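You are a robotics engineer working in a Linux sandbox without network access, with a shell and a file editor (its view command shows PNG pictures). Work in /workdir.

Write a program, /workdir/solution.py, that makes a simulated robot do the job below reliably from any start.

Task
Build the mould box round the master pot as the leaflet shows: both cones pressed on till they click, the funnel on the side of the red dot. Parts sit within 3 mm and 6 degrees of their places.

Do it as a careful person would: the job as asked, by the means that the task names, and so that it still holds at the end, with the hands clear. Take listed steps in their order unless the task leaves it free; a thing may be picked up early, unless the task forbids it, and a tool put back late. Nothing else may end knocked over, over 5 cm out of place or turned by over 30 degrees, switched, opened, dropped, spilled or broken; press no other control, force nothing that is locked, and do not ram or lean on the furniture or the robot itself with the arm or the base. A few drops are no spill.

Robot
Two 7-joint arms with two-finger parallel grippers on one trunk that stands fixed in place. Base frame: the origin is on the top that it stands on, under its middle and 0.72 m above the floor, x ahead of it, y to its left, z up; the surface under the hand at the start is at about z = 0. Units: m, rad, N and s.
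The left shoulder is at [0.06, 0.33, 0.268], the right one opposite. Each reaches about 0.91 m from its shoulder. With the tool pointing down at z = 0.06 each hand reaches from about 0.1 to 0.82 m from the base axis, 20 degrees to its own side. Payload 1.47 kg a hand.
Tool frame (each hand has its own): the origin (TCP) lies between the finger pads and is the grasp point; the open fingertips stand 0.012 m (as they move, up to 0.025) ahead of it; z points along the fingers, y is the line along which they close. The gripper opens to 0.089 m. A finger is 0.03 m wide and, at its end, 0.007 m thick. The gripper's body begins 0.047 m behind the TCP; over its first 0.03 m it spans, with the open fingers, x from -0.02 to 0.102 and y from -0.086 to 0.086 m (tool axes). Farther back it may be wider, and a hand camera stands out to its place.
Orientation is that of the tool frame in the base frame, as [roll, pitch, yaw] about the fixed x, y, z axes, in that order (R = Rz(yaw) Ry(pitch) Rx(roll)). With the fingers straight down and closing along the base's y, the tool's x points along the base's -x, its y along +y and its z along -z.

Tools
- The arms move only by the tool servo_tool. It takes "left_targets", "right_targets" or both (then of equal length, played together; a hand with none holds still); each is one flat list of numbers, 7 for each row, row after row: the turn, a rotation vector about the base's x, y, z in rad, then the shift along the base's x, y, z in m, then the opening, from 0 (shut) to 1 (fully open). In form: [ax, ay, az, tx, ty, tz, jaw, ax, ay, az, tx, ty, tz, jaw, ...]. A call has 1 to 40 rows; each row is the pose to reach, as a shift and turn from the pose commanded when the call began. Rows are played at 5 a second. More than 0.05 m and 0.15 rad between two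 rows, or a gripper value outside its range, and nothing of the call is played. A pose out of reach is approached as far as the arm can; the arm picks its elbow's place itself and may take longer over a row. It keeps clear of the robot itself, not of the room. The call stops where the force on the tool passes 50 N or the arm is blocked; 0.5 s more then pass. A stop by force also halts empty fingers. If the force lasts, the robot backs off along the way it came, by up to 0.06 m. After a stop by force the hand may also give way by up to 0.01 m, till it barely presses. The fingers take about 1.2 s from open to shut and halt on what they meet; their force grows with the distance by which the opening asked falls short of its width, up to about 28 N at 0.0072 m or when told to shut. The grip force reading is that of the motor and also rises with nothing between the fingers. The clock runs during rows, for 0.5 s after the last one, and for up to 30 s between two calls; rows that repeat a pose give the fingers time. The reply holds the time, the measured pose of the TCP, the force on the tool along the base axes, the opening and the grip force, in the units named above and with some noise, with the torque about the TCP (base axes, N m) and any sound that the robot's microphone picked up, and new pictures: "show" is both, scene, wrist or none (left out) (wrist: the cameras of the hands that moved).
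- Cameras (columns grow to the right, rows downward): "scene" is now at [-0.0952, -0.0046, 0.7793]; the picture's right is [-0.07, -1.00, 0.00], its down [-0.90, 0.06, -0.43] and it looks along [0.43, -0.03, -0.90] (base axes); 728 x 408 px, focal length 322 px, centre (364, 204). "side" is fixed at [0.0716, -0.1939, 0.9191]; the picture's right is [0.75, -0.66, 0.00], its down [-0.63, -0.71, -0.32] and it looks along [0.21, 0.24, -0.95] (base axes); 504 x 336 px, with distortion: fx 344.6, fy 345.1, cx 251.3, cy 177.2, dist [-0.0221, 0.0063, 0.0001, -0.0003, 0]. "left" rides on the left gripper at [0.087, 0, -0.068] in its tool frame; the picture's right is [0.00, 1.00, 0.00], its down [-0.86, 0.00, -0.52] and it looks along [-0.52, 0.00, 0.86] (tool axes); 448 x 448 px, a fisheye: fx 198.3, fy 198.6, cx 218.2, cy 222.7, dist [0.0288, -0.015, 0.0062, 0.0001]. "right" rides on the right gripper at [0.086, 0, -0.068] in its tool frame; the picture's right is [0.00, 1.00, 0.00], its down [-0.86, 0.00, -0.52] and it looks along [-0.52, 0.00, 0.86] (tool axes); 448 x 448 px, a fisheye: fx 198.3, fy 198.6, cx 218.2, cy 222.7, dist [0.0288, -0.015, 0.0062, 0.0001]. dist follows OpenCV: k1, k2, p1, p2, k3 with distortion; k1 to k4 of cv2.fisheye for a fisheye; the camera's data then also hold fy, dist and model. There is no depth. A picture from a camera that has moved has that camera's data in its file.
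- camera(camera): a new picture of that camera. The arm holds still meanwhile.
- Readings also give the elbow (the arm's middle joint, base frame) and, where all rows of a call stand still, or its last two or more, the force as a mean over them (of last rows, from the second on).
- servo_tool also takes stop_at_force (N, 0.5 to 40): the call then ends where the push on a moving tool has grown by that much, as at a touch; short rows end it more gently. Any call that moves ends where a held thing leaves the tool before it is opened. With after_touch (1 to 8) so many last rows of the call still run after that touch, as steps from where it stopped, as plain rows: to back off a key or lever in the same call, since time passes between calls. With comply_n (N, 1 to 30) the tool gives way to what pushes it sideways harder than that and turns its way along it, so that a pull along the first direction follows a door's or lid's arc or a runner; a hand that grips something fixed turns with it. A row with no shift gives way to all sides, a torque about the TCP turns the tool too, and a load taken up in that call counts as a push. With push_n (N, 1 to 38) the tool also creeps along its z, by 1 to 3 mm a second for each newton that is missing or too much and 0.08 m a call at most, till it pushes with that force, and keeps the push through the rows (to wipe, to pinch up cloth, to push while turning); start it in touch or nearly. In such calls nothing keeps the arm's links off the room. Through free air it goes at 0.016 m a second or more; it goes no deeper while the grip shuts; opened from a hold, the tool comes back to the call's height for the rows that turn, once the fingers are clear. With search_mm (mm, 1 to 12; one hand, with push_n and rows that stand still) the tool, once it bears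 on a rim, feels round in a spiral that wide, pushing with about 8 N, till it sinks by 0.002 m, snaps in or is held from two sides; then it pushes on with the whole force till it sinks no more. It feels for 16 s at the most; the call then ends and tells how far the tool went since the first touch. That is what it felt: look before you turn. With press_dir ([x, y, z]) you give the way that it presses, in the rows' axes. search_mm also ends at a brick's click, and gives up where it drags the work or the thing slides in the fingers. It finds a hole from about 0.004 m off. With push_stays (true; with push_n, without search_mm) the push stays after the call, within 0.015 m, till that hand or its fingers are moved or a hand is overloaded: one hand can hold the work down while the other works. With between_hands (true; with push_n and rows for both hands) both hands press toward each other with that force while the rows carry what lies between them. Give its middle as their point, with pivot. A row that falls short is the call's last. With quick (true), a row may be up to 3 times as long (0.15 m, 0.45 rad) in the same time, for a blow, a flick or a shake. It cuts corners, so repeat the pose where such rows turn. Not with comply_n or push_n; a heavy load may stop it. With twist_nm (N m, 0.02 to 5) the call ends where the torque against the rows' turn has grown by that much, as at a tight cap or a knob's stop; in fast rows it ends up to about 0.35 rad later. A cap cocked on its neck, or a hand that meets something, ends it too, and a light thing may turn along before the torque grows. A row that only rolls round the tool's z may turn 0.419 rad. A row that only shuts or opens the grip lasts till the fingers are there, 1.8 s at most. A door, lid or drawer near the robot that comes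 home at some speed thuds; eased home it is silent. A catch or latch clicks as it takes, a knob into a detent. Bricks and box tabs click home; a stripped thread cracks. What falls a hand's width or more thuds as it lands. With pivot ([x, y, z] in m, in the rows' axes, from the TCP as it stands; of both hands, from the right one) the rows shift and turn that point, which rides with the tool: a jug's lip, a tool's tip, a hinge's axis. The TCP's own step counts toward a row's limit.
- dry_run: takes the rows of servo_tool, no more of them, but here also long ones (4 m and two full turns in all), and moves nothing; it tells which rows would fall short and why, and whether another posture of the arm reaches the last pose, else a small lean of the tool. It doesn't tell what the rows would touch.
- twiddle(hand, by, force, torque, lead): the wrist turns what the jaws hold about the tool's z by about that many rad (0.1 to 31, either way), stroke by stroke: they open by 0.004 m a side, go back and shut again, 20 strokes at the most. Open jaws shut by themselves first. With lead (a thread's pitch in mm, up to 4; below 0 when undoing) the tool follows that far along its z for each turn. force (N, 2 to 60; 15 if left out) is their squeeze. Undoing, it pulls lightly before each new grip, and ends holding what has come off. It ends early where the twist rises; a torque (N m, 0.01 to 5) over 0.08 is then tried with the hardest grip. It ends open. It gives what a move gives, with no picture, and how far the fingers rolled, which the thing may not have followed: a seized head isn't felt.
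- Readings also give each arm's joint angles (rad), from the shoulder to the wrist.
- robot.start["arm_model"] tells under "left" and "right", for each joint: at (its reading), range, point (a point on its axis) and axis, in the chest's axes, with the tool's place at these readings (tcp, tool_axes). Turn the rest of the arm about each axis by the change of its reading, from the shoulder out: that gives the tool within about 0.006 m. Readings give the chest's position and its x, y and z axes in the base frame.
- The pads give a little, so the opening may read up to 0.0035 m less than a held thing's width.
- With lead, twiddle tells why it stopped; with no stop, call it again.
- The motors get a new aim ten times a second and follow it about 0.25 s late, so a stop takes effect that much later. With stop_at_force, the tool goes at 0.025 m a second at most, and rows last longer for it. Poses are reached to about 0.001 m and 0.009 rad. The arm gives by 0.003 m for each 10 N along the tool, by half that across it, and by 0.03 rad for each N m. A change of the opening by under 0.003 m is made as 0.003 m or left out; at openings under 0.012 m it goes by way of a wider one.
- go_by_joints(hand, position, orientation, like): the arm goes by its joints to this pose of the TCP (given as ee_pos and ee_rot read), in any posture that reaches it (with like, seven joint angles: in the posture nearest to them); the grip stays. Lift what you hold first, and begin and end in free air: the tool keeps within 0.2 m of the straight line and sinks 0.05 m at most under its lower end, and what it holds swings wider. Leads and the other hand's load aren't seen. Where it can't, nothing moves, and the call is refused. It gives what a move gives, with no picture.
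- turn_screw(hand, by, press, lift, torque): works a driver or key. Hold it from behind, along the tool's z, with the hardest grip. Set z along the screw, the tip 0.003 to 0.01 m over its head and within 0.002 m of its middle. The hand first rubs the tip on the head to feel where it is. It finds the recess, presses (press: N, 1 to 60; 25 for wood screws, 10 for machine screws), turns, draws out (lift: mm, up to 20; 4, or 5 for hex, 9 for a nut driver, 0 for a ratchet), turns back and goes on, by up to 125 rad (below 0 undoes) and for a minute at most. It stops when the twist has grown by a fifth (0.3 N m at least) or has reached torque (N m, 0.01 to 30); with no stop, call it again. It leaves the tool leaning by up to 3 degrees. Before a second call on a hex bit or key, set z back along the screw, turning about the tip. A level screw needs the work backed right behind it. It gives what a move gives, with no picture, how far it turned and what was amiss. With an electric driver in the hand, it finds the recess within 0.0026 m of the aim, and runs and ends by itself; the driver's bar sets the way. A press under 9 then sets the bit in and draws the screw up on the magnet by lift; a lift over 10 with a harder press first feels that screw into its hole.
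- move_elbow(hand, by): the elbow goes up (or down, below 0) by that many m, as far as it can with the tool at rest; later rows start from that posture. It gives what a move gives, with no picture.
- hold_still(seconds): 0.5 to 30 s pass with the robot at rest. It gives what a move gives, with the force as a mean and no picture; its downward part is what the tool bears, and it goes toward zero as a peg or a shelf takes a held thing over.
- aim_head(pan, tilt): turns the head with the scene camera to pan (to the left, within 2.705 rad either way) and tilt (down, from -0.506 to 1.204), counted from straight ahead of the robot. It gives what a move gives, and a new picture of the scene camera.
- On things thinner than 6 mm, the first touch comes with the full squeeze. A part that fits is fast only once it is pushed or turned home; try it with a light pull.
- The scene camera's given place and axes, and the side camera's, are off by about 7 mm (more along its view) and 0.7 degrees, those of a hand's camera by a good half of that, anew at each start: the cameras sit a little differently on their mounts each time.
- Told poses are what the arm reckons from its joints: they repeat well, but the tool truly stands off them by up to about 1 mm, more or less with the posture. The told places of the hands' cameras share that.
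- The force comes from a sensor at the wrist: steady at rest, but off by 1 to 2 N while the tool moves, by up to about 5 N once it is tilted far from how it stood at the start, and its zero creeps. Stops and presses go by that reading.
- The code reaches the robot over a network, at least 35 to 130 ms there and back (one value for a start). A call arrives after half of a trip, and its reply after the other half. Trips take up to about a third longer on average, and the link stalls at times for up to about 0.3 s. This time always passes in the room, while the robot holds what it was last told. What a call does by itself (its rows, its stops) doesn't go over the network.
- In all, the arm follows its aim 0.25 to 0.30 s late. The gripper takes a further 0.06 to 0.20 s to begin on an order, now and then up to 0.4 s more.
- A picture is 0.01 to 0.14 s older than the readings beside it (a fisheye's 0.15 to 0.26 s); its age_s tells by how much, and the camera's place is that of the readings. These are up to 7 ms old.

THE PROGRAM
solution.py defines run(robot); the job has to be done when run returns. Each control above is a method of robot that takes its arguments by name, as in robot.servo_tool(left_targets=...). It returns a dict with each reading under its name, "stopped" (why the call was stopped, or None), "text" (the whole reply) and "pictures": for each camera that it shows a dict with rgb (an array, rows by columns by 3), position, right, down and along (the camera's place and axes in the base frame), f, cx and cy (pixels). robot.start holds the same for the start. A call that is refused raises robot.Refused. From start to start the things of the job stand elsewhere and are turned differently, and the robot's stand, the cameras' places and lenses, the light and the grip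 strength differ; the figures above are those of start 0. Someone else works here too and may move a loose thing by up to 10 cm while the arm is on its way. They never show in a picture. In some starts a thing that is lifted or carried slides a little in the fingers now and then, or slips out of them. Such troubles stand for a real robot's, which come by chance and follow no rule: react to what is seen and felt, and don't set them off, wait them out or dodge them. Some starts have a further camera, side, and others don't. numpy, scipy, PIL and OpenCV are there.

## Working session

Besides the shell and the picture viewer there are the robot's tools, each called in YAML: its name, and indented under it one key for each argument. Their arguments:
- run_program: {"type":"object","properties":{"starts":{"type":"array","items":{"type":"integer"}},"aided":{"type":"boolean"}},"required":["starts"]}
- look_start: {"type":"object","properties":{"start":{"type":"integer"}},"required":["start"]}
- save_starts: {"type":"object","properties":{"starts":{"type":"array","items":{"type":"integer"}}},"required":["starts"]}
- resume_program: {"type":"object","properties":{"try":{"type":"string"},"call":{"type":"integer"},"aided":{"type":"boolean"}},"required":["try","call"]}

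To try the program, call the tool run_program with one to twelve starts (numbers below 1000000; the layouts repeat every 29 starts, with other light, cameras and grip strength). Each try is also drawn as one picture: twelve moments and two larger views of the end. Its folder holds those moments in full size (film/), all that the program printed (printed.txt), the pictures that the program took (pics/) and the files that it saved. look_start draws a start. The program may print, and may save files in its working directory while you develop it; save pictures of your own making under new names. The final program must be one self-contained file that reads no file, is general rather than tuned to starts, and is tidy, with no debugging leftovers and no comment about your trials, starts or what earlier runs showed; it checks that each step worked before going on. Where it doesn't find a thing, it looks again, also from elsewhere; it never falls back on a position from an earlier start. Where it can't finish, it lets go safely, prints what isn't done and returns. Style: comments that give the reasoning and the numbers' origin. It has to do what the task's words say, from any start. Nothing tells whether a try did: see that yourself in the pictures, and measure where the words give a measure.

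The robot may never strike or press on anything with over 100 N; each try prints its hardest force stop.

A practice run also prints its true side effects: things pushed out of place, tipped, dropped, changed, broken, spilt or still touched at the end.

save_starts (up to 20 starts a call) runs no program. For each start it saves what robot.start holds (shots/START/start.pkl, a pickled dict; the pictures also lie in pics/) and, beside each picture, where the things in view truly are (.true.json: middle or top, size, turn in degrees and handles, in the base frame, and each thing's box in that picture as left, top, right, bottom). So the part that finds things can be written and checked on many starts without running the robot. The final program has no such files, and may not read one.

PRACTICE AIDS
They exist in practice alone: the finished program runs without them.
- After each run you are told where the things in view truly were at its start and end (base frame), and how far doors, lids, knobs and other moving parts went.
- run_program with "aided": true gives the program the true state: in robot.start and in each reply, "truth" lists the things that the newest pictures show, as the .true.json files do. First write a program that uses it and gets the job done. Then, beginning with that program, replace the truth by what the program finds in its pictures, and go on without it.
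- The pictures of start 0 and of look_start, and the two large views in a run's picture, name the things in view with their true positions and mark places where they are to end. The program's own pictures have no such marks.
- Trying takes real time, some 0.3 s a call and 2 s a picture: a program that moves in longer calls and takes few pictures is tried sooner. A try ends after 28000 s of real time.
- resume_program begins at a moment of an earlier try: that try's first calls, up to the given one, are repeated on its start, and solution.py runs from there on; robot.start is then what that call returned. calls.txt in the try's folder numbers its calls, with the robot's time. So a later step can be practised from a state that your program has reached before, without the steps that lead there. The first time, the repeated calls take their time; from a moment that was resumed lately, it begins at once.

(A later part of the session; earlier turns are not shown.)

```bash
cd /workdir && ls && wc -l src/*.py && cat build.sh && cat src/a_geometry.py
```

```text
build.sh
exp
pics
runs
shots
solution.py
src
src_v1
start0
tools
view
   354 src/a_geometry.py
   482 src/b_vision.py
   205 src/c_arm.py
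   145 src/c_bench.py
   479 src/d_hands.py
   269 src/e_job.py
   131 src/z_debug.py
  2065 total
#!/bin/bash
# dev build keeps lines tagged #DBG; "final" strips them
cd /workdir
if [ "$1" = final ]; then cat src/[a-e]_*.py | grep -v '#DBG' > solution.py
else cat src/[a-e]_*.py src/z_debug.py $1 > solution.py; fi
python -c "import ast;ast.parse(open('/workdir/solution.py').read())"
"""Build the mould box round the master pot, in the leaflet's order.

    cones -> pot -> long walls -> short walls -> bridge -> weight pin -> funnel

The scene camera gives a rough map.  Everything precise comes from the hand cameras:
the known outlines of the parts are fitted to the edges in their pictures.  Just before
a part is put in, the held part and its seat are measured in one and the same picture,
so errors of the arm and of the camera's mount cancel.  The last millimetres are felt.

Poses are 4 x 4 matrices.  Lengths are in metres, except outlines, which are given in
millimetres.  The parts' measures were taken from calibrated pictures of the kit.
"""
import contextlib
import itertools
from collections import namedtuple

import cv2
import numpy as np
from scipy.ndimage import gaussian_filter1d
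from scipy.spatial import cKDTree
from scipy.spatial.transform import Rotation

MM = 1e-3
DEG = np.pi / 180
UP = np.array([0.0, 0.0, 1.0])
FINGERS_DOWN = np.diag([1.0, -1, -1, 1])


# --------------------------------------------------------------------------- poses

def frame(shift=(0, 0, 0), turn=(0, 0, 0)):
    """A pose from a shift and a rotation vector."""
    pose = np.eye(4)
    pose[:3, :3] = cv2.Rodrigues(np.array(turn, float))[0]
    pose[:3, 3] = shift
    return pose


def spot(x=0.0, y=0.0, z=0.0, yaw=0.0):
    return frame((x, y, z), (0, 0, yaw))


def inverse(pose):
    return np.linalg.inv(pose)


def carry(pose, points):
    return points @ pose[:3, :3].T + pose[:3, 3]


def shifted(pose, shift):
    return frame(shift) @ pose


def raised(pose, height):
    return shifted(pose, UP * height)


def backed(tool, distance):
    """A tool pose drawn back as steeply upward as the plane between its pads allows."""
    return shifted(tool, unit(UP - tool[2, 1] * tool[:3, 1]) * distance)


def turned(pose, turn, about):
    """The pose turned by a rotation vector (base axes) about a point."""
    return frame(about, turn) @ shifted(pose, -np.asarray(about))


def turn_between(start, end):
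    return Rotation.from_matrix(end[:3, :3] @ start[:3, :3].T).as_rotvec()


def norm(vector):
    return np.linalg.norm(vector, axis=-1)


def unit(vector):
    return vector / (norm(vector)[..., None] + 1e-12)


def wrap(angle):
    return (angle + np.pi) % (2 * np.pi) - np.pi


def azimuth(vector):
    return np.arctan2(vector[1], vector[0])


def level(angle):
    return np.array([np.cos(angle), np.sin(angle), 0.0])


def lean_of(pose):
    """The angle between a part's own z axis and the vertical."""
    return np.arccos(np.clip(pose[2, 2], -1, 1))


def tool_pose(position, heading, tilt=0.0):
    """Fingers down and the camera toward `heading`; a positive tilt lifts the camera's side."""
    return spot(*position, heading) @ frame(turn=(0, -tilt, 0)) @ FINGERS_DOWN


def between(start, end, share):
    pose = frame(turn=turn_between(start, end) * share) @ start
    pose[:3, 3] = start[:3, 3] + (end[:3, 3] - start[:3, 3]) * share
    return pose


def apart(first, second):
    """The distance and the angle between two poses."""
    return np.array([norm(first[:3, 3] - second[:3, 3]), norm(turn_between(first, second))])


def box_span(origin, rays, low, high):
    """Where rays enter and leave an axis-aligned box (they miss it if enter > leave)."""
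    rays = np.where(np.abs(rays) < 1e-9, 1e-9, rays)
    first, second = (low - origin) / rays, (high - origin) / rays
    return np.minimum(first, second).max(-1), np.maximum(first, second).min(-1)


# --------------------------------------------------------------------------- shapes

class Shape:
    """An anticlockwise outline in the x-z plane, either extruded along y or spun round z.

    The origin is the middle of the bottom.  `tint` names the colour channel in which
    the shape stands out; `marks` are further edges on its top, as (channel, points,
    tangents, outward directions).
    """

    def __init__(self, half_outline, tint, thickness=None, marks=()):
        half = np.array(half_outline, float) * MM
        self.outline = np.vstack([half, half[::-1] * [-1, 1]])
        self.tint, self.marks, self.spun = tint, marks, thickness is None
        width = half[:, 0].max()
        self.depth = width if self.spun else thickness * MM / 2
        self.low = np.array([-width, -self.depth, half[:, 1].min()])
        self.high = np.array([width, self.depth, half[:, 1].max()])
        self.box = np.array([[self.low, self.high]])
        self.middle = (self.low + self.high) / 2
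        self.radius = norm(self.high - self.middle)
        self.sides = np.roll(self.outline, -1, 0) - self.outline
        self.normals = unit(self.sides[:, ::-1] * [1, -1])
        self.ridges = self._spun_ridges(len(half)) if self.spun else self._extruded_ridges()
        self.skin = self._skin()

    def _spun_ridges(self, count):
        rows = []
        for i in range(count):
            radius, height = self.outline[i]
            for angle in np.linspace(0, 2 * np.pi, max(12, int(radius * 2400)), endpoint=False):
                out = level(angle)
                faces = [out * n[0] + UP * n[1] for n in (self.normals[i - 1], self.normals[i])]
                if self._convex(i):
                    rows.append([out * radius + UP * height, np.cross(UP, out), *faces])
        return np.array(rows)

    def _extruded_ridges(self):
        rows, across = [], np.array([0.0, 1.0, 0.0])

        def lift(flat):
            return np.array([flat[0], 0.0, flat[1]])

        for i, corner in enumerate(self.outline):
            side, face = lift(self.sides[i]), lift(self.normals[i])
            for share in spread(norm(side), 5 * MM):
                for sign in (-1, 1):
                    point = lift(corner) + side * share + across * sign * self.depth
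                    rows.append([point, unit(side), face, across * sign])
            if self._convex(i):
                # A wall's ends are only 6 mm wide but tell where it is lengthwise: sample densely.
                for share in spread(2 * self.depth, max(self.depth / 6, 1.2 * MM)):
                    point = lift(corner) + across * (2 * share - 1) * (self.depth - 0.8 * MM)
                    rows.append([point, across, lift(self.normals[i - 1]), face])
        return np.array(rows)

    def _convex(self, i):
        return self.sides[i - 1] @ self.normals[i] > 0

    def _skin(self):
        """Points on the surface, 5 mm apart (10 on large things): the shape as an obstacle."""
        pitch = 5 * MM if self.radius < 0.125 else 10 * MM
        counts = np.ceil((self.high - self.low) / pitch).astype(int) + 1
        axes = [np.linspace(*span) for span in zip(self.low, self.high, counts)]
        grid = np.stack(np.meshgrid(*axes), -1).reshape(-1, 3)
        gap = self.distance(grid)
        return np.vstack([grid[(gap < 1e-6) & (gap > -0.8 * pitch)], self.ridges[:, 0]])

    def distance(self, points):
        """Signed distance of points (in the shape's frame) from its surface."""
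        first = np.hypot(points[..., 0], points[..., 1]) if self.spun else points[..., 0]
        offset = np.stack([first, points[..., 2]], -1)[..., None, :] - self.outline
        share = np.clip((offset * self.sides).sum(-1) / (self.sides ** 2).sum(-1), 0, 1)
        gap = norm(offset - share[..., None] * self.sides).min(-1)
        rise = np.where(self.sides[:, 1] == 0, 1e-12, self.sides[:, 1])
        along = offset[..., 1] / rise
        passed = (offset[..., 1] > 0) != (offset[..., 1] > self.sides[:, 1])
        inside = (passed & (offset[..., 0] < along * self.sides[:, 0])).sum(-1) % 2 == 1
        gap = np.where(inside, -gap, gap)
        return gap if self.spun else np.maximum(gap, np.abs(points[..., 1]) - self.depth)

    def edges(self, eye, creases=False):
        """The edges seen from `eye`, as a list like `marks`: silhouette, marks, creases."""
        point, tangent, first, second = self.ridges.transpose(1, 0, 2)
        facing = [((eye - point) * face).sum(1) > 0 for face in (first, second)]
        ridges = np.stack([point, tangent, unit(first + second)], 1)
        rim = list(ridges[facing[0] != facing[1]])
        if self.spun:
            rim += self._flanks(eye)
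        found = [(self.tint, *np.array(rim).transpose(1, 0, 2))]
        found += [mark for mark in self.marks if eye[2] > mark[1][0, 2]]
        if creases:
            chosen = facing[0] & facing[1] & (np.abs(tangent[:, 1]) > 0.9)
            found.append(("crease", *ridges[chosen].transpose(1, 0, 2)))
        return found

    def _flanks(self, eye):
        """The lines along which the sight grazes each cone-shaped section."""
        rows = []
        for i in range(len(self.outline) // 2 - 1):
            (radius, height), side, face = self.outline[i], self.sides[i], self.normals[i]
            if face[0] < 0.05:
                continue
            cosine = (radius - face[1] * (eye[2] - height) / face[0]) / (norm(eye[:2]) + 1e-9)
            for sign in (-1, 1) if abs(cosine) < 1 else ():
                out = level(azimuth(eye) + sign * np.arccos(cosine))
                slope = out * side[0] + UP * side[1]
                for share in spread(norm(side), 2 * MM):
                    rows.append([out * radius + UP * height + slope * share, unit(slope),
                                 out * face[0] + UP * face[1]])
        return rows

    def blocks(self, eye, points, beyond=False):
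        """Which sight lines from the eye to the points (or on beyond them) meet the shape."""
        rays = points - eye
        enter, leave = box_span(eye, rays, self.low, self.high)
        enter = np.maximum(enter, 1.0 if beyond else 0.0)
        leave = leave if beyond else np.minimum(leave, 1.0)
        hit = enter < leave
        if hit.any():
            steps = np.linspace(enter[hit], leave[hit], 14, axis=1)[:, 1:-1, None]
            hit[hit] = (self.distance(eye + steps * rays[hit, None]) < 0).any(1)
        return hit


def spread(length, spacing):
    """Evenly spread shares of a length, clear of its ends."""
    count = max(1, int(round(length / spacing)))
    return (np.arange(count) + 0.5) / count


def disc_mark(tint, x, z, radius):
    out = np.array([level(a) for a in np.linspace(0, 2 * np.pi, 24, endpoint=False)])
    return tint, (np.array([x, 0, z]) + radius * out) * MM, np.cross(UP, out), out


def groove_marks():
    """The upper edges of the four grooves (6.5 mm wide) between their crossings."""
    rows = []
    for along, across, offset, reach in (((1, 0, 0), (0, 1, 0), 44, 46), ((0, 1, 0), (1, 0, 0), 53, 37)):
        along, across = np.array(along, float), np.array(across, float)
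        for side, edge in itertools.product((-1, 1), repeat=2):
            for step in [*np.linspace(-reach, reach, 14), -reach - 17, reach + 17]:
                point = along * step + across * (side * offset + edge * 3.25) + UP * 16
                rows.append([point * MM, along, across * edge])
    return ("dark", *np.array(rows).transpose(1, 0, 2))


# The plate's x axis points at the red dot, the bridge's at the funnel's hole.
PLATE = Shape([(95, 0), (95, 16)], "dark", 150, [groove_marks(), disc_mark("red", 77.5, 16, 11)])
BOSS = Shape([(22.5, 16), (21, 26)], None)
PEG = Shape([(2.5, 0), (2.5, 7.5)], None)
RACK = Shape([(85, 0), (85, 16)], "wood", 194)
HOLDER = Shape([(55, 0), (55, 19)], "wood", 30)
COLUMN = Shape([(50, 0), (50, 400)], None)      # the trunk, or an arm's pedestal
CONE = Shape([(7.9, 0), (6.7, 17.2), (5, 19), (2.4, 20)], "blue")
POT = Shape([(25.3, 0), (25.3, 32), (23.1, 39), (17.7, 44), (11.5, 45.5), (11.5, 48)], "green")
LONG_WALL = Shape([(70, 0), (70, 84), (58, 84), (56.5, 80), (56.5, 42), (49.5, 42), (49.5, 80), (48, 84)],
                  "yellow", 6)
SHORT_WALL = Shape([(40.5, 0), (40.5, 42), (47.5, 42), (47.5, 0), (61, 0), (61, 84), (18, 84), (18, 76)],
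                   "teal", 6)
BRIDGE = Shape([(57, 8), (57, 0), (64, 0), (64, 24)], "sage", 34,
               [disc_mark("dark", 0, 24, 4.4), disc_mark("dark", 36, 24, 7.3)])
PIN = Shape([(2, 0), (3.3, 1.5), (3.3, 40), (10, 40), (10, 59), (9, 60)], "brass")
FUNNEL = Shape([(5.3, 0), (6.4, 1.5), (6.4, 12), (9.3, 12), (20, 29.5), (20, 42)], "red")

WALLS = (LONG_WALL, SHORT_WALL)

PLATE_TOP = 16 * MM
RED_DOT = Shape([(11, 0), (11, 0.2)], "red"), spot(77.5 * MM, 0, PLATE_TOP)
BOSS_TOP = 26.5 * MM
PEGS = (spot(36 * MM, 27 * MM, PLATE_TOP), spot(-36 * MM, -27 * MM, PLATE_TOP))

# The walls stand 55 mm apart in the rack, 4 mm above the table, the long ones first.
RACK_SLOTS = [(shape, spot(0, y * MM, 4 * MM)) for shape, y in
              ((LONG_WALL, -82.5), (LONG_WALL, -27.5), (SHORT_WALL, 27.5), (SHORT_WALL, 82.5))]


# --------------------------------------------------------------------------- the gripper

FULL_OPENING = 0.0887
FINGER_WIDTH = 0.030
AMPLE = 0.02        # more clearance than this makes no difference


def tip_ahead(opening):
    """How far the fingertips stand ahead of the TCP; the linkage swings them on an arc."""
    return np.interp(opening, [0, 0.013, 0.027, 0.04, 0.053, 0.071, 0.089],
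                     [0.0243, 0.0247, 0.0246, 0.0236, 0.0219, 0.018, 0.012])


def gripper_boxes(opening):
    """The gripper as boxes (low corner, high corner) in the tool frame; the pads come first."""
    tip, pad = tip_ahead(opening) / MM, opening / 2 / MM
    boxes = []
    for (x, y, z) in (((-15, 15), (pad, pad + 7), (tip - 20, tip)),            # pad
                      ((-15, 15), (pad, pad + 12), (tip - 45, tip - 19)),      # finger
                      ((-15, 15), (pad, pad + 26), (-50, tip - 42)),           # its hinge
                      ((-8, 8), (pad, min(pad + 48, 86)), (-85, tip - 58))):   # knuckle
        boxes += [(x, y, z), (x, (-y[1], -y[0]), z)]
    boxes += [((-23, 33), (-53, 53), (-85, -47)),       # body
              ((-38, 38), (-53, 53), (-160, -85)),
              ((-58, -35), (-20, 20), (-125, -85)),     # block on its back
              ((30, 108), (-18, 18), (-130, -47)),      # camera and bracket
              ((-48, 48), (-48, 48), (-290, -160))]     # wrist
    return np.array(boxes, float).transpose(0, 2, 1) * MM


def clearances(pose, boxes, obstacles):
    """Each box's least distance from obstacle points (negative: inside), up to AMPLE."""
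    points = carry(inverse(pose), obstacles)
    near = ((points > boxes[:, 0].min(0) - AMPLE) & (points < boxes[:, 1].max(0) + AMPLE)).all(1)
    return box_distances(boxes, points[near, None]).min(0, initial=AMPLE)


def box_distances(boxes, points):
    outside = np.maximum(boxes[:, 0] - points, points - boxes[:, 1])
    return norm(np.maximum(outside, 0)) + np.minimum(outside.max(-1), 0)


def lowest_points(pose, boxes):
    """The height of each box's lowest corner."""
    return pose[2, 3] + (boxes * pose[2, :3]).min(1).sum(1)


def gap_between(first, second):
    """The least distance between two grippers, each given as (pose, opening), up to AMPLE."""
    shares = np.stack(np.meshgrid(*[np.linspace(0, 1, 5)] * 3), -1).reshape(-1, 1, 3)
    gaps = []
    for (pose, opening), (other, other_opening) in ((first, second), (second, first)):
        low, high = gripper_boxes(other_opening).transpose(1, 0, 2)
        points = carry(other, (low + shares * (high - low)).reshape(-1, 3))
        gaps.append(clearances(pose, gripper_boxes(opening), points).min())
    return min(gaps)
```

```bash
cd /workdir && cat src/b_vision.py
```

```text
# --------------------------------------------------------------------------- pictures

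# Channels, as weights of red, green and blue; they are linear across a blurred edge.  Where
# the weights add up to zero they ignore grey things and shadows.  The pale bridge needs a
# share of brightness too, to stand out from the yellow walls.
CHANNELS = {"blue": (-0.5, -0.5, 1), "green": (-0.5, 1, -0.5), "red": (1, -0.5, -0.5),
            "yellow": (-0.5, 1, -0.5), "teal": (-1, 0.5, 0.5), "brass": (0.5, 0.5, -1),
            "sage": (-0.7, 1.7, -0.7), "wood": (0.7, 0, -0.7),
            "dark": (-1 / 3,) * 3, "crease": (1 / 3,) * 3}
# Colour classes after white balance: hue from, hue to (degrees), saturation from, to.
CLASSES = {"blue": (200, 240, 0.36, 1), "green": (100, 150, 0.33, 1), "red": (345, 372, 0.5, 1),
           "yellow": (41, 60, 0.52, 1), "teal": (160, 198, 0.3, 1), "brass": (36, 54, 0.42, 1),
           "sage": (58, 112, 0.075, 0.3), "wood": (20, 36, 0.3, 0.72)}


class View:
    """A picture and its camera.  A hand's camera is placed by its `mount` on the tool."""

    def __init__(self, picture, tool=None, mount=None, opening=None):
        axes = np.stack([picture[key] for key in ("right", "down", "along")], 1)
        told = frame(picture["position"], Rotation.from_matrix(axes).as_rotvec())
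        self.pose = told if tool is None else tool @ mount
        self.tool, self.opening = tool, opening
        self.focal = np.array([picture["f"], picture.get("fy", picture["f"])])
        self.centre = np.array([picture["cx"], picture["cy"]])
        self.bend = picture["dist"] if picture.get("model") == "fisheye" else None
        rgb = picture["rgb"].astype(np.float32)
        self.size = np.array(rgb.shape[1::-1])
        self.rgb = rgb * (190 / self._white(rgb)).astype(np.float32)
        self._channels, self._hsv = {}, None

    def _white(self, rgb):
        """The table is the brightest large surface, and grey: it gives the white balance."""
        pixels = rgb[:int(len(rgb) * 0.75):2, ::2].reshape(-1, 3)
        pixels = pixels[np.ptp(pixels, axis=1) < 0.3 * pixels.max(1)]
        bright = pixels.mean(1)
        return np.median(pixels[bright >= 0.65 * np.percentile(bright, 93)], axis=0)

    @property
    def eye(self):
        return self.pose[:3, 3]

    def _stretch(self, angle):
        return 1 + sum(k * angle ** (2 * i + 2) for i, k in enumerate(self.bend))

    def pixels(self, points, pose=None):
        pose = self.pose if pose is None else pose
        local = (points - pose[:3, 3]) @ pose[:3, :3]
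        if self.bend is None:
            scale = 1 / np.maximum(local[..., 2], 1e-6)
        else:
            radius = norm(local[..., :2]) + 1e-12
            angle = np.arctan2(radius, local[..., 2])
            scale = angle * self._stretch(angle) / radius
        return self.centre + self.focal * local[..., :2] * scale[..., None]

    def rays(self, pixels):
        flat = (pixels - self.centre) / self.focal
        radius = norm(flat)[..., None] + 1e-12
        if self.bend is None:
            angle = np.arctan(radius)
        else:
            angle = radius
            for _ in range(5):
                angle = radius / self._stretch(angle)
        return np.concatenate([flat / radius * np.sin(angle), np.cos(angle)], -1) @ self.pose[:3, :3].T

    def on_level(self, pixels, height):
        """Where the pixels' rays meet a level plane."""
        rays = self.rays(pixels)
        return self.eye + rays * ((height - self.eye[2]) / np.minimum(rays[..., 2:], -1e-3))

    def shows(self, points):
        """Which points lie in the picture, and not behind the camera's own gripper."""
        pixels = self.pixels(points)
        inside = ((pixels > 2) & (pixels < self.size - 3)).all(-1)
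        if self.bend is not None:
            inside &= norm(pixels - self.size / 2) < self.size[0] / 2 - 7
        if self.tool is not None:
            back = inverse(self.tool)
            eye = carry(back, self.eye)
            # The soft pads stand about a millimetre farther out than the reading says.
            boxes, margin = gripper_boxes(self.opening + 2 * MM)[:9], np.array([0.7, 0, 0.7]) * MM
            enter, leave = box_span(eye, (carry(back, points) - eye)[..., None, :],
                                    boxes[:, 0] - margin, boxes[:, 1] + margin)
            inside &= ~((enter < leave) & (enter < 1) & (leave > 0)).any(-1)
        return inside

    def channel(self, tint):
        if tint not in self._channels:
            self._channels[tint] = self.rgb @ np.float32(CHANNELS[tint])
        return self._channels[tint]

    def mask(self, tint):
        """The pixels of a colour class."""
        if self._hsv is None:
            smooth = cv2.GaussianBlur(self.rgb, (0, 0), 0.7 if self.bend is None else 1.0)
            self._hsv = cv2.cvtColor(smooth, cv2.COLOR_RGB2HSV).transpose(2, 0, 1)
        hue, saturation, value = self._hsv
        first, last, least, most = CLASSES[tint]
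        darkest = 80 if tint == "sage" else 30      # below that, grain makes up colours
        return (((hue - first) % 360 <= last - first) & (saturation >= least)
                & (saturation <= most) & (value > darkest))

    def sample(self, image, points):
        """An image's values at a 2-D array of points in space."""
        return sample(image, self.pixels(points))

    def outlines(self, pixels, things):
        """Which pixels lie on the boxes of some things, widened by what their poses may be off."""
        rays, hit = self.rays(pixels), np.zeros(pixels.shape[:-1], bool)
        for shape, pose in things:
            eye = carry(inverse(pose), self.eye)
            margin = MM + 0.01 * norm(eye)
            enter, leave = box_span(eye, rays @ pose[:3, :3], shape.low - margin, shape.high + margin)
            hit |= (enter < leave) & (leave > 0)
        return hit

    def blobs(self, tint, height, smallest, largest, known=()):
        """Patches of a colour, off the known things, with an area between two bounds (m^2).

        Each is returned as its pixels' points on the level of `height`.
        """
        mask = self.mask(tint).astype(np.uint8)
        mask[mask > 0] = ~self.outlines(np.argwhere(mask)[:, ::-1], known)
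        mask = cv2.morphologyEx(mask, cv2.MORPH_CLOSE, np.ones((3, 3), np.uint8))
        count, labels, stats, centres = cv2.connectedComponentsWithStats(mask)
        found = []
        for label in range(1, count):
            centre = self.on_level(centres[label], height)
            pixel = norm(np.cross(*(self.rays(centres[label] + np.eye(2)) - self.rays(centres[label]))))
            area = stats[label, cv2.CC_STAT_AREA] * pixel * norm(centre - self.eye) ** 2
            if smallest < area < largest and stats[label, cv2.CC_STAT_AREA] > 5:
                found.append(self.on_level(np.argwhere(labels == label)[:, ::-1], height))
        return found


def sample(image, pixels, smoothness=cv2.INTER_LINEAR):
    pixels = np.clip(pixels, -10, 2000).astype(np.float32)
    return cv2.remap(image.astype(np.float32, copy=False), pixels[..., 0], pixels[..., 1], smoothness,
                     borderMode=cv2.BORDER_REPLICATE)


# --------------------------------------------------------------------------- fitting outlines

def find_edges(view, tint, points, tangents, outward, reach):
    """Seek each model edge up to `reach` pixels across itself.

    Returns the pixels found, the directions of search and which edges were found.
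    """
    pixels = view.pixels(points)
    along = unit(view.pixels(points + 1e-4 * tangents) - pixels)
    across = along[:, ::-1] * [1, -1]
    across *= np.where(((view.pixels(points + 1e-4 * outward) - pixels) * across).sum(1) < 0, -1, 1)[:, None]
    steps = np.arange(-reach - 2, reach + 2.01, 0.5)
    line = pixels[:, None] + steps[:, None] * across[:, None]
    profile = np.mean([sample(view.channel(tint), line + k * along[:, None], cv2.INTER_CUBIC)
                       for k in (-1, 0, 1)], axis=0)
    # The channel falls on leaving the shape; at a crease either face may be the lighter.
    fall = -2 * gaussian_filter1d(profile, 1.5, axis=1, order=1)
    fall = np.abs(fall) if tint == "crease" else fall
    before, here, after = fall[:, 2:-4], fall[:, 3:-3], fall[:, 4:-2]
    merit = np.where((here >= before) & (here > after), here, 0) * np.exp(-0.7 * (steps[3:-3] / reach) ** 2)
    best = np.arange(len(points)), merit.argmax(1)
    before, here, after = before[best], here[best], after[best]
    offset = steps[3:-3][best[1]] + 0.25 * np.clip((before - after) / (before - 2 * here + after - 1e-9), -1, 1)
    return pixels + offset[:, None] * across, across, (merit[best] > 0) & (here > 1.8)


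def coloured(shape, points):
    """Which of a shape's points have its colour: of the pin, only the head."""
    return points[:, 2] > (39 * MM if shape is PIN else -np.inf)


def seen_edges(view, shape, pose, others, reach, creases=False):
    """Match a shape's unhidden edges: (model points, pixels, directions, found, on the silhouette)."""
    eye = carry(inverse(pose), view.eye)
    matches = []
    for kind, (tint, points, tangents, outward) in enumerate(shape.edges(eye, creases)):
        # Test a point just off the edge: it must be in sight, and for a silhouette
        # nothing of the same colour may lie behind it.
        aside = unit(np.cross(tangents, eye - points))
        aside *= np.sign((aside * outward).sum(1))[:, None]
        probe = points + (aside * norm(points - eye)[:, None] / 200 if kind == 0 else unit(eye - points) * MM)
        probe = carry(pose, probe)
        keep = view.shows(probe) & coloured(shape, points)
        for other, place in [(shape, pose), *others]:
            if not keep.any():
                break
            back = inverse(place)
            origin, points_there = carry(back, view.eye), carry(back, probe[keep])
            slack = 0 if place is pose else 3 * MM      # what the shape stands on does not hide it
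            hidden = other.blocks(origin, points_there + unit(origin - points_there) * slack)
            if kind == 0 and other.tint == tint:
                hidden |= other.blocks(origin, points_there, beyond=True)
            keep[keep] = ~hidden
        if keep.any():
            turn = pose[:3, :3].T
            found = find_edges(view, tint, carry(pose, points[keep]), tangents[keep] @ turn, outward[keep] @ turn, reach)
            matches.append((points[keep], *found, np.full(keep.sum(), kind == 0)))
    return [np.concatenate(column) for column in zip(*matches)] if matches else None


class Fit:
    """Fit parameters so that shapes' edges lie on the pictures' edges.

    layout(x) lists (shape, pose) and lens(x), if given, is the camera's mount.
    `doubt` holds the parameters' standard deviations about zero, their prior value.
    Shading makes a silhouette look up to a pixel larger or smaller all round; this `swell`
    is fitted too, lest it be taken for distance.  The result has x, the first shape's
    pose, the `count` of edge points, and their `merit`, from 0 to 1 for a perfect match.
    """

    def __init__(self, views, layout, doubt, reaches, others=(), lens=None, creases=False):
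        self.layout, self.lens, self.doubt = layout, lens, np.array(doubt, float)
        self.x, self.swell = np.zeros(len(doubt)), 0.0
        for reach in reaches:
            self.matches = self._match(views, others, reach, creases)
            if not self.matches:
                break
            self.found, self.outer = (np.concatenate([match[k] for match in self.matches]) for k in (-2, -1))
            for _ in range(3):
                self._improve(max(0.35, reach / 4))
        self.pose = layout(self.x)[0][1]
        self.count = self.merit = 0
        if self.matches:
            self.count, self.merit = len(self.found), np.mean(self.found / (1 + (self._misses(self.x) / 0.5) ** 2))

    def _match(self, views, others, reach, creases):
        things, matches = self.layout(self.x), []
        for view in views:
            if self.lens:
                view.pose = view.tool @ self.lens(self.x)
            for i, thing in enumerate(things):
                match = seen_edges(view, *thing, [*others, *things[:i], *things[i + 1:]], reach, creases)
                if match:
                    matches.append((view, i, *match))
        return matches

    def _misses(self, x):
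        things = self.layout(x)
        lens = self.lens(x) if self.lens else None
        return self.swell * self.outer + np.concatenate([
            ((view.pixels(carry(things[i][1], points), view.tool @ lens if self.lens else None) - pixels)
             * across).sum(1) for view, i, points, pixels, across, *_ in self.matches])

    def _improve(self, scale):
        """One Gauss-Newton step with Cauchy weights; an edge counts as good to 0.5 pixels."""
        miss, doubt = self._misses(self.x), np.append(self.doubt, 0.25)
        slopes = [(self._misses(self.x + step) - miss) * 1e3 for step in np.diag(self.doubt) * 1e-3]
        slopes, state = np.stack([*slopes, self.outer * doubt[-1]], 1), np.append(self.x, self.swell)
        weight = self.found / (1 + (miss / scale) ** 2) / 0.5 ** 2
        normal = slopes.T @ (slopes * weight[:, None]) + np.eye(len(state))
        state -= doubt * np.linalg.solve(normal, slopes.T @ (weight * miss) + state / doubt)
        self.x, self.swell = state[:-1], state[-1]


def fit_free(views, shape, guess, shift, turn, reaches, others=(), axes=np.eye(3), **options):
    """Fit one shape that may be off its guess by `shift` along and `turn` about three axes."""
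    middle = carry(guess, shape.middle)

    def layout(x):
        return [(shape, shifted(turned(guess, axes @ x[3:], middle), axes @ x[:3]))]

    doubt = np.maximum([*np.broadcast_to(shift, 3), *np.broadcast_to(turn, 3)], 1e-6)
    return Fit(views, layout, doubt, reaches, others, **options)


# --------------------------------------------------------------------------- the rough map

def grid_on(origin, first, second, spans, pitch):
    """Points on a plane: rows run along `second`, columns along `first`."""
    columns, rows = (np.arange(low, high, pitch) for low, high in spans)
    return np.asarray(origin) + columns[None, :, None] * first + rows[:, None, None] * second


def best_match(image, template):
    _, score, _, corner = cv2.minMaxLoc(cv2.matchTemplate(image, template, cv2.TM_CCOEFF_NORMED))
    return score, corner[::-1]


def find_plate(view):
    """The plate's pose from its pattern on the table: dark, with a light boss and a red dot."""
    pitch = 4 * MM
    table = grid_on(UP * PLATE_TOP, level(0), level(np.pi / 2), ((-0.05, 0.8), (-0.7, 0.7)), pitch)
    image = np.dstack([np.minimum(-view.sample(view.channel("dark"), table), 170),
                       view.sample(view.channel("red"), table)])
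    best = 0.55, None
    for yaw in np.arange(0, 360, 5) * DEG:
        x, y, _ = grid_on((0, 0, 0), level(-yaw), level(np.pi / 2 - yaw), ((-0.104, 0.105),) * 2, pitch).T
        dark = (np.abs(x) < PLATE.high[0]) & (np.abs(y) < PLATE.high[1]) & (np.hypot(x, y) > BOSS.depth)
        template = np.dstack([170 - 110 * dark.T, 150 * (np.hypot(x - 77.5 * MM, y) < 11 * MM).T])
        score, (row, column) = best_match(image, template.astype(np.float32))
        if score > best[0]:
            best = score, spot(*table[row, column, :2] + 0.104, 0, yaw)
    return best[1]


def find_rack(view, plate):
    """The rack's pose: where its walls cover the yellow and the teal best."""
    masks = {shape: cv2.GaussianBlur(view.mask(shape.tint).astype(np.float32), (0, 0), 1.5)
             for shape in (LONG_WALL, SHORT_WALL)}
    face = grid_on((0, 0, 0), level(0), UP, ((-0.058, 0.06), (0.045, 0.085)), 0.0128).reshape(-1, 3)

    def cover(pose):
        return np.mean([view.sample(masks[shape], carry(pose @ slot, face)[None]) for shape, slot in RACK_SLOTS])

    guesses = [spot(*points.mean(0)[:2], 0, yaw) @ spot(y=-0.055)
               for points in view.blobs("teal", 0.06, 20e-4, 300e-4)
               for yaw in np.arange(0, 360, 15) * DEG if norm(points.mean(0) - plate[:3, 3]) < 0.45]
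    if not guesses:
        return None
    best = max(guesses, key=cover)
    for step in np.repeat([0.02, 0.01, 0.005, 0.0025], 3):
        best = max((best @ spot(x * step, y * step, 0, yaw * step * 8)
                    for x, y, yaw in itertools.product((0, -1, 1), repeat=3)), key=cover)
    return best if cover(best) > 0.5 else None


# The leaflet (420 x 295 mm) leans back by 30 degrees.  Its frame lies in the middle of its
# lower edge, with x pointing behind it.  Its drawings: mm to the right, mm up the sheet,
# half width, half height, darkness.
LEAFLET_UP = np.array([0.5, 0.0, 0.866])
LEAFLET_DRAWINGS = [(-102, 50, 42, 32, 0.7), (100, 47, 46, 37, 0.75), (-152, 220, 38, 24, 0.75),
                    *((right, 220, 38, 24, 0.45) for right in (-51, 50, 151)),
                    *((right, 125, 30, 24, 0.35) for right in (-152, -51, 50, 151))]
LEAFLET = Shape([(210, 0), (210, 295)], None, 4)
LEAFLET_SHEET = frame(turn=(0, 30 * DEG, 0)) @ spot(yaw=np.pi / 2)


def find_leaflet(view, plate):
    """The leaflet's pose: where its sheet would have to stand to show its drawings so."""
    pitch = 7 * MM
    right, up, _ = grid_on((0, 0, 0), level(0), level(np.pi / 2), ((-210, 211), (0, 260)), pitch / MM).T
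    template = sum(dark * (np.hypot((right - x) / a, (up - y) / b) < 1) for x, y, a, b, dark in LEAFLET_DRAWINGS)
    template = cv2.GaussianBlur(template.T.astype(np.float32), (0, 0), 0.8)
    darkness = cv2.GaussianBlur(view.channel("dark"), (0, 0), 1.2)
    best = 0.45, None
    for ahead, yaw in itertools.product(np.arange(0.08, 0.36, 0.005), np.arange(-15, 16, 2.5) * DEG):
        pose = spot(plate[0, 3] + ahead, plate[1, 3], 0, yaw)
        sheet = carry(pose, grid_on((0, 0, 0), level(-np.pi / 2), LEAFLET_UP, ((-0.45, 0.45), (0, 0.26)), pitch))
        score, (_, column) = best_match(view.sample(darkness, sheet), template)
        if score > best[0]:
            best = score, spot(*sheet[0, column + template.shape[1] // 2], yaw)
    return best[1]


# --------------------------------------------------------------------------- loose parts

# The usual ways in which a part rests, as its lean (degrees), the most likely first, and the
# bounds of the area of its colour (cm^2).
RESTS = {CONE: [95, 0], POT: [0], PIN: [90], FUNNEL: [0, 65], BRIDGE: [0],
         LONG_WALL: [0], SHORT_WALL: [0], HOLDER: [0]}
AREAS = {CONE: (0.4, 8), POT: (6, 45), PIN: (0.5, 9), FUNNEL: (3.5, 25), BRIDGE: (8, 80),
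         LONG_WALL: (7, 250), SHORT_WALL: (7, 250), HOLDER: (10, 70)}


def colour_centre(shape):
    return UP * {PIN: 50 * MM, FUNNEL: 28 * MM}.get(shape, shape.middle[2])


def resting(shape, lean, yaw, floor=0.0):
    """The part at rest, with the centre of its colour above the origin."""
    pose = spot(yaw=yaw) @ frame(turn=(0, lean * DEG, 0)) @ frame(-colour_centre(shape))
    return raised(pose, floor - carry(pose, shape.ridges[:, 0])[:, 2].min())


def covers(view, shape, pose, blob):
    """The share of a blob's pixels that the shape accounts for."""
    back = inverse(pose)
    points = view.on_level(view.pixels(blob[::len(blob) // 150 + 1]), -0.001)
    return shape.blocks(carry(back, view.eye), carry(back, points)).mean()


def pin_direction(view, head):
    """Which way a lying pin's head points.  The steel shaft is as grey as the table, so its
    edges are faint, but it shows as a streak that is lighter or darker than both its sides."""
    def streak(yaw):
        strip = grid_on(head, level(yaw + np.pi / 2), -level(yaw), ((-0.007, 0.007), (0.014, 0.046)), 0.7 * MM)
        strip = view.sample(view.channel("crease"), strip)
        sides = np.array([strip[:, 5:-5] - strip[:, :-10], strip[:, 5:-5] - strip[:, 10:]])
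        return max(np.sqrt(np.maximum((sign * sides).min(0), 0)).mean(0).max() for sign in (1, -1))

    return max(np.arange(0, 360, 1.5) * DEG, key=streak)


def identify(view, shape, blob, floor, others):
    """Try each usual rest and each direction of a part on a blob; returns the best fit."""
    pixel = view.pixels(blob).mean(0)
    pixel_size = norm(blob.mean(0) - view.eye) / view.focal[0]
    reach = np.clip(0.3 * shape.radius / pixel_size, 3, 12)
    directions, doubt = np.arange(0, 360, 30) * DEG, 0.3
    if shape is PIN:
        directions, doubt = [pin_direction(view, view.on_level(pixel, floor + PIN.depth))], 0.01
    if not shape.spun:      # an oblong part lies along the blob's main axis
        main = azimuth(np.linalg.eigh(np.cov(blob[:, :2].T))[1][:, 1])
        directions = main, main + np.pi

    def fit(guess, reaches):
        found = fit_free([view], shape, guess, (0.01, 0.01, 0), (0, 0, doubt), reaches, others)
        found.merit *= covers(view, shape, found.pose, blob) * (found.count > 8)
        return found

    fits = []
    for lean in RESTS[shape]:
        for yaw in [0] if shape.spun and lean == 0 else directions:
            pose = resting(shape, lean, yaw, floor)
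            centre = carry(pose, colour_centre(shape))
            fits.append(fit(shifted(pose, view.on_level(pixel, centre[2]) - centre), [reach, 3]))
    fits.sort(key=lambda found: -found.merit)
    return max((fit(found.pose, [3, 2]) for found in fits[:4]), key=lambda found: found.merit)


def rough_poses(views, patches, shape, others):
    """Poses in which a part about fills a patch of pixels in each of several pictures.

    A random search: many guesses wander, in ever smaller steps, to where the part's points
    show its colour (or may be hidden) and the patches' sight lines meet the part's box.
    """
    chance = np.random.default_rng(0)
    points = shape.skin[coloured(shape, shape.skin)] - colour_centre(shape)
    low, high, points = points.min(0), points.max(0), chance.choice(points, 120)
    across = [np.eye(3) - np.outer(ray, ray) for ray in map(View.rays, views, [patch.mean(0) for patch in patches])]
    centre = np.linalg.solve(sum(across), sum(part @ view.eye for part, view in zip(across, views)))
    tall = [thing for thing in others if thing[0] not in (PLATE, RACK, BOSS, PEG)]
    evidence = []
    for view, patch in zip(views, patches):
        grid = np.stack(np.meshgrid(*map(np.arange, view.size)), -1)
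        distance = norm(centre - view.eye)
        hidden = view.outlines(grid, tall) | ~view.shows(view.eye + view.rays(grid) * distance)
        gaps = [cv2.distanceTransform(np.uint8(~mask), cv2.DIST_L2, 3) for mask in (view.mask(shape.tint), hidden)]
        evidence.append((view, np.minimum(gaps[0], gaps[1] + 1) * distance / view.focal[0],
                         view.rays(chance.choice(patch, 80))))

    def cost(turns, places):
        cloud = points @ turns.transpose(0, 2, 1) + places[:, None]
        total = np.maximum(-cloud[..., 2].min(1), 0)
        for view, gap, rays in evidence:
            enter, leave = box_span((view.eye - places)[:, None] @ turns, rays @ turns, low, high)
            total += sample(gap, view.pixels(cloud)).mean(1) + np.clip(enter - leave, 0, 0.4 * shape.radius).mean(1)
        return total

    turns, places = Rotation.random(500, random_state=0).as_matrix(), np.tile(centre, (500, 1))
    costs = cost(turns, places)
    for step in np.geomspace(0.3, 0.01, 90):
        new_turns = Rotation.from_rotvec(chance.normal(0, step, places.shape)).as_matrix() @ turns
        new_places = places + chance.normal(0, step * 0.5 * shape.radius, places.shape)
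        new_costs = cost(new_turns, new_places)
        better = new_costs < costs
        turns[better], places[better], costs[better] = new_turns[better], new_places[better], new_costs[better]
        kept = np.argsort(costs)[:max(40, int(len(costs) * 0.96))]
        turns, places, costs = turns[kept], places[kept], costs[kept]
    poses = []
    for turn, place in zip(turns, places):      # keep those that differ by more than half turns
        axes = [2] if shape.spun else [0, 1, 2]
        if all(np.abs((turn * pose[:3, :3]).sum(0))[axes].min() < 0.95 for pose in poses):
            poses.append(frame(place, Rotation.from_matrix(turn).as_rotvec()))
    flips = np.vstack([np.zeros(3), np.eye(3) * np.pi])[:4 if shape is BRIDGE else 2]
    return [pose @ frame(turn=flip) @ frame(-colour_centre(shape)) for pose in poses[:4] for flip in flips]


def identify_tumbled(views, blobs, shape, likely, others):
    """Find a part's pose, whatever it is, from a blob in each of several pictures; returns the fit.

    The `likely` poses, such as its seat, win unless another fits clearly better.
    """
    def fit(guess, shift, turn, reaches, bonus):
        found = fit_free(views, shape, guess, shift, turn, reaches, others)
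        cover = np.mean([covers(view, shape, found.pose, blob) for view, blob in zip(views, blobs)])
        sunk = carry(found.pose, shape.ridges[:, 0])[:, 2].min() < -5 * MM
        found.merit *= cover * bonus * (found.count > 20 and not sunk)
        return found

    patches = [view.pixels(blob) for view, blob in zip(views, blobs)]
    fits = [fit(pose, 0.005, 0.1, [8, 5, 3, 2], 1) for pose in rough_poses(views, patches, shape, others)]
    best = max(fits + [fit(pose, 0.001, 0.01, [4, 3, 2], 1.15) for pose in likely], key=lambda found: found.merit)
    trace("   tumbled:", np.round([found.merit for found in fits], 2), show(best.pose))  #DBG
    if shape.spun:      # give it the spin that `resting` would
        best.pose = spot(*best.pose[:3, 3], azimuth(best.pose[:3, 2])) @ frame(turn=(0, lean_of(best.pose), 0))
    return best
```

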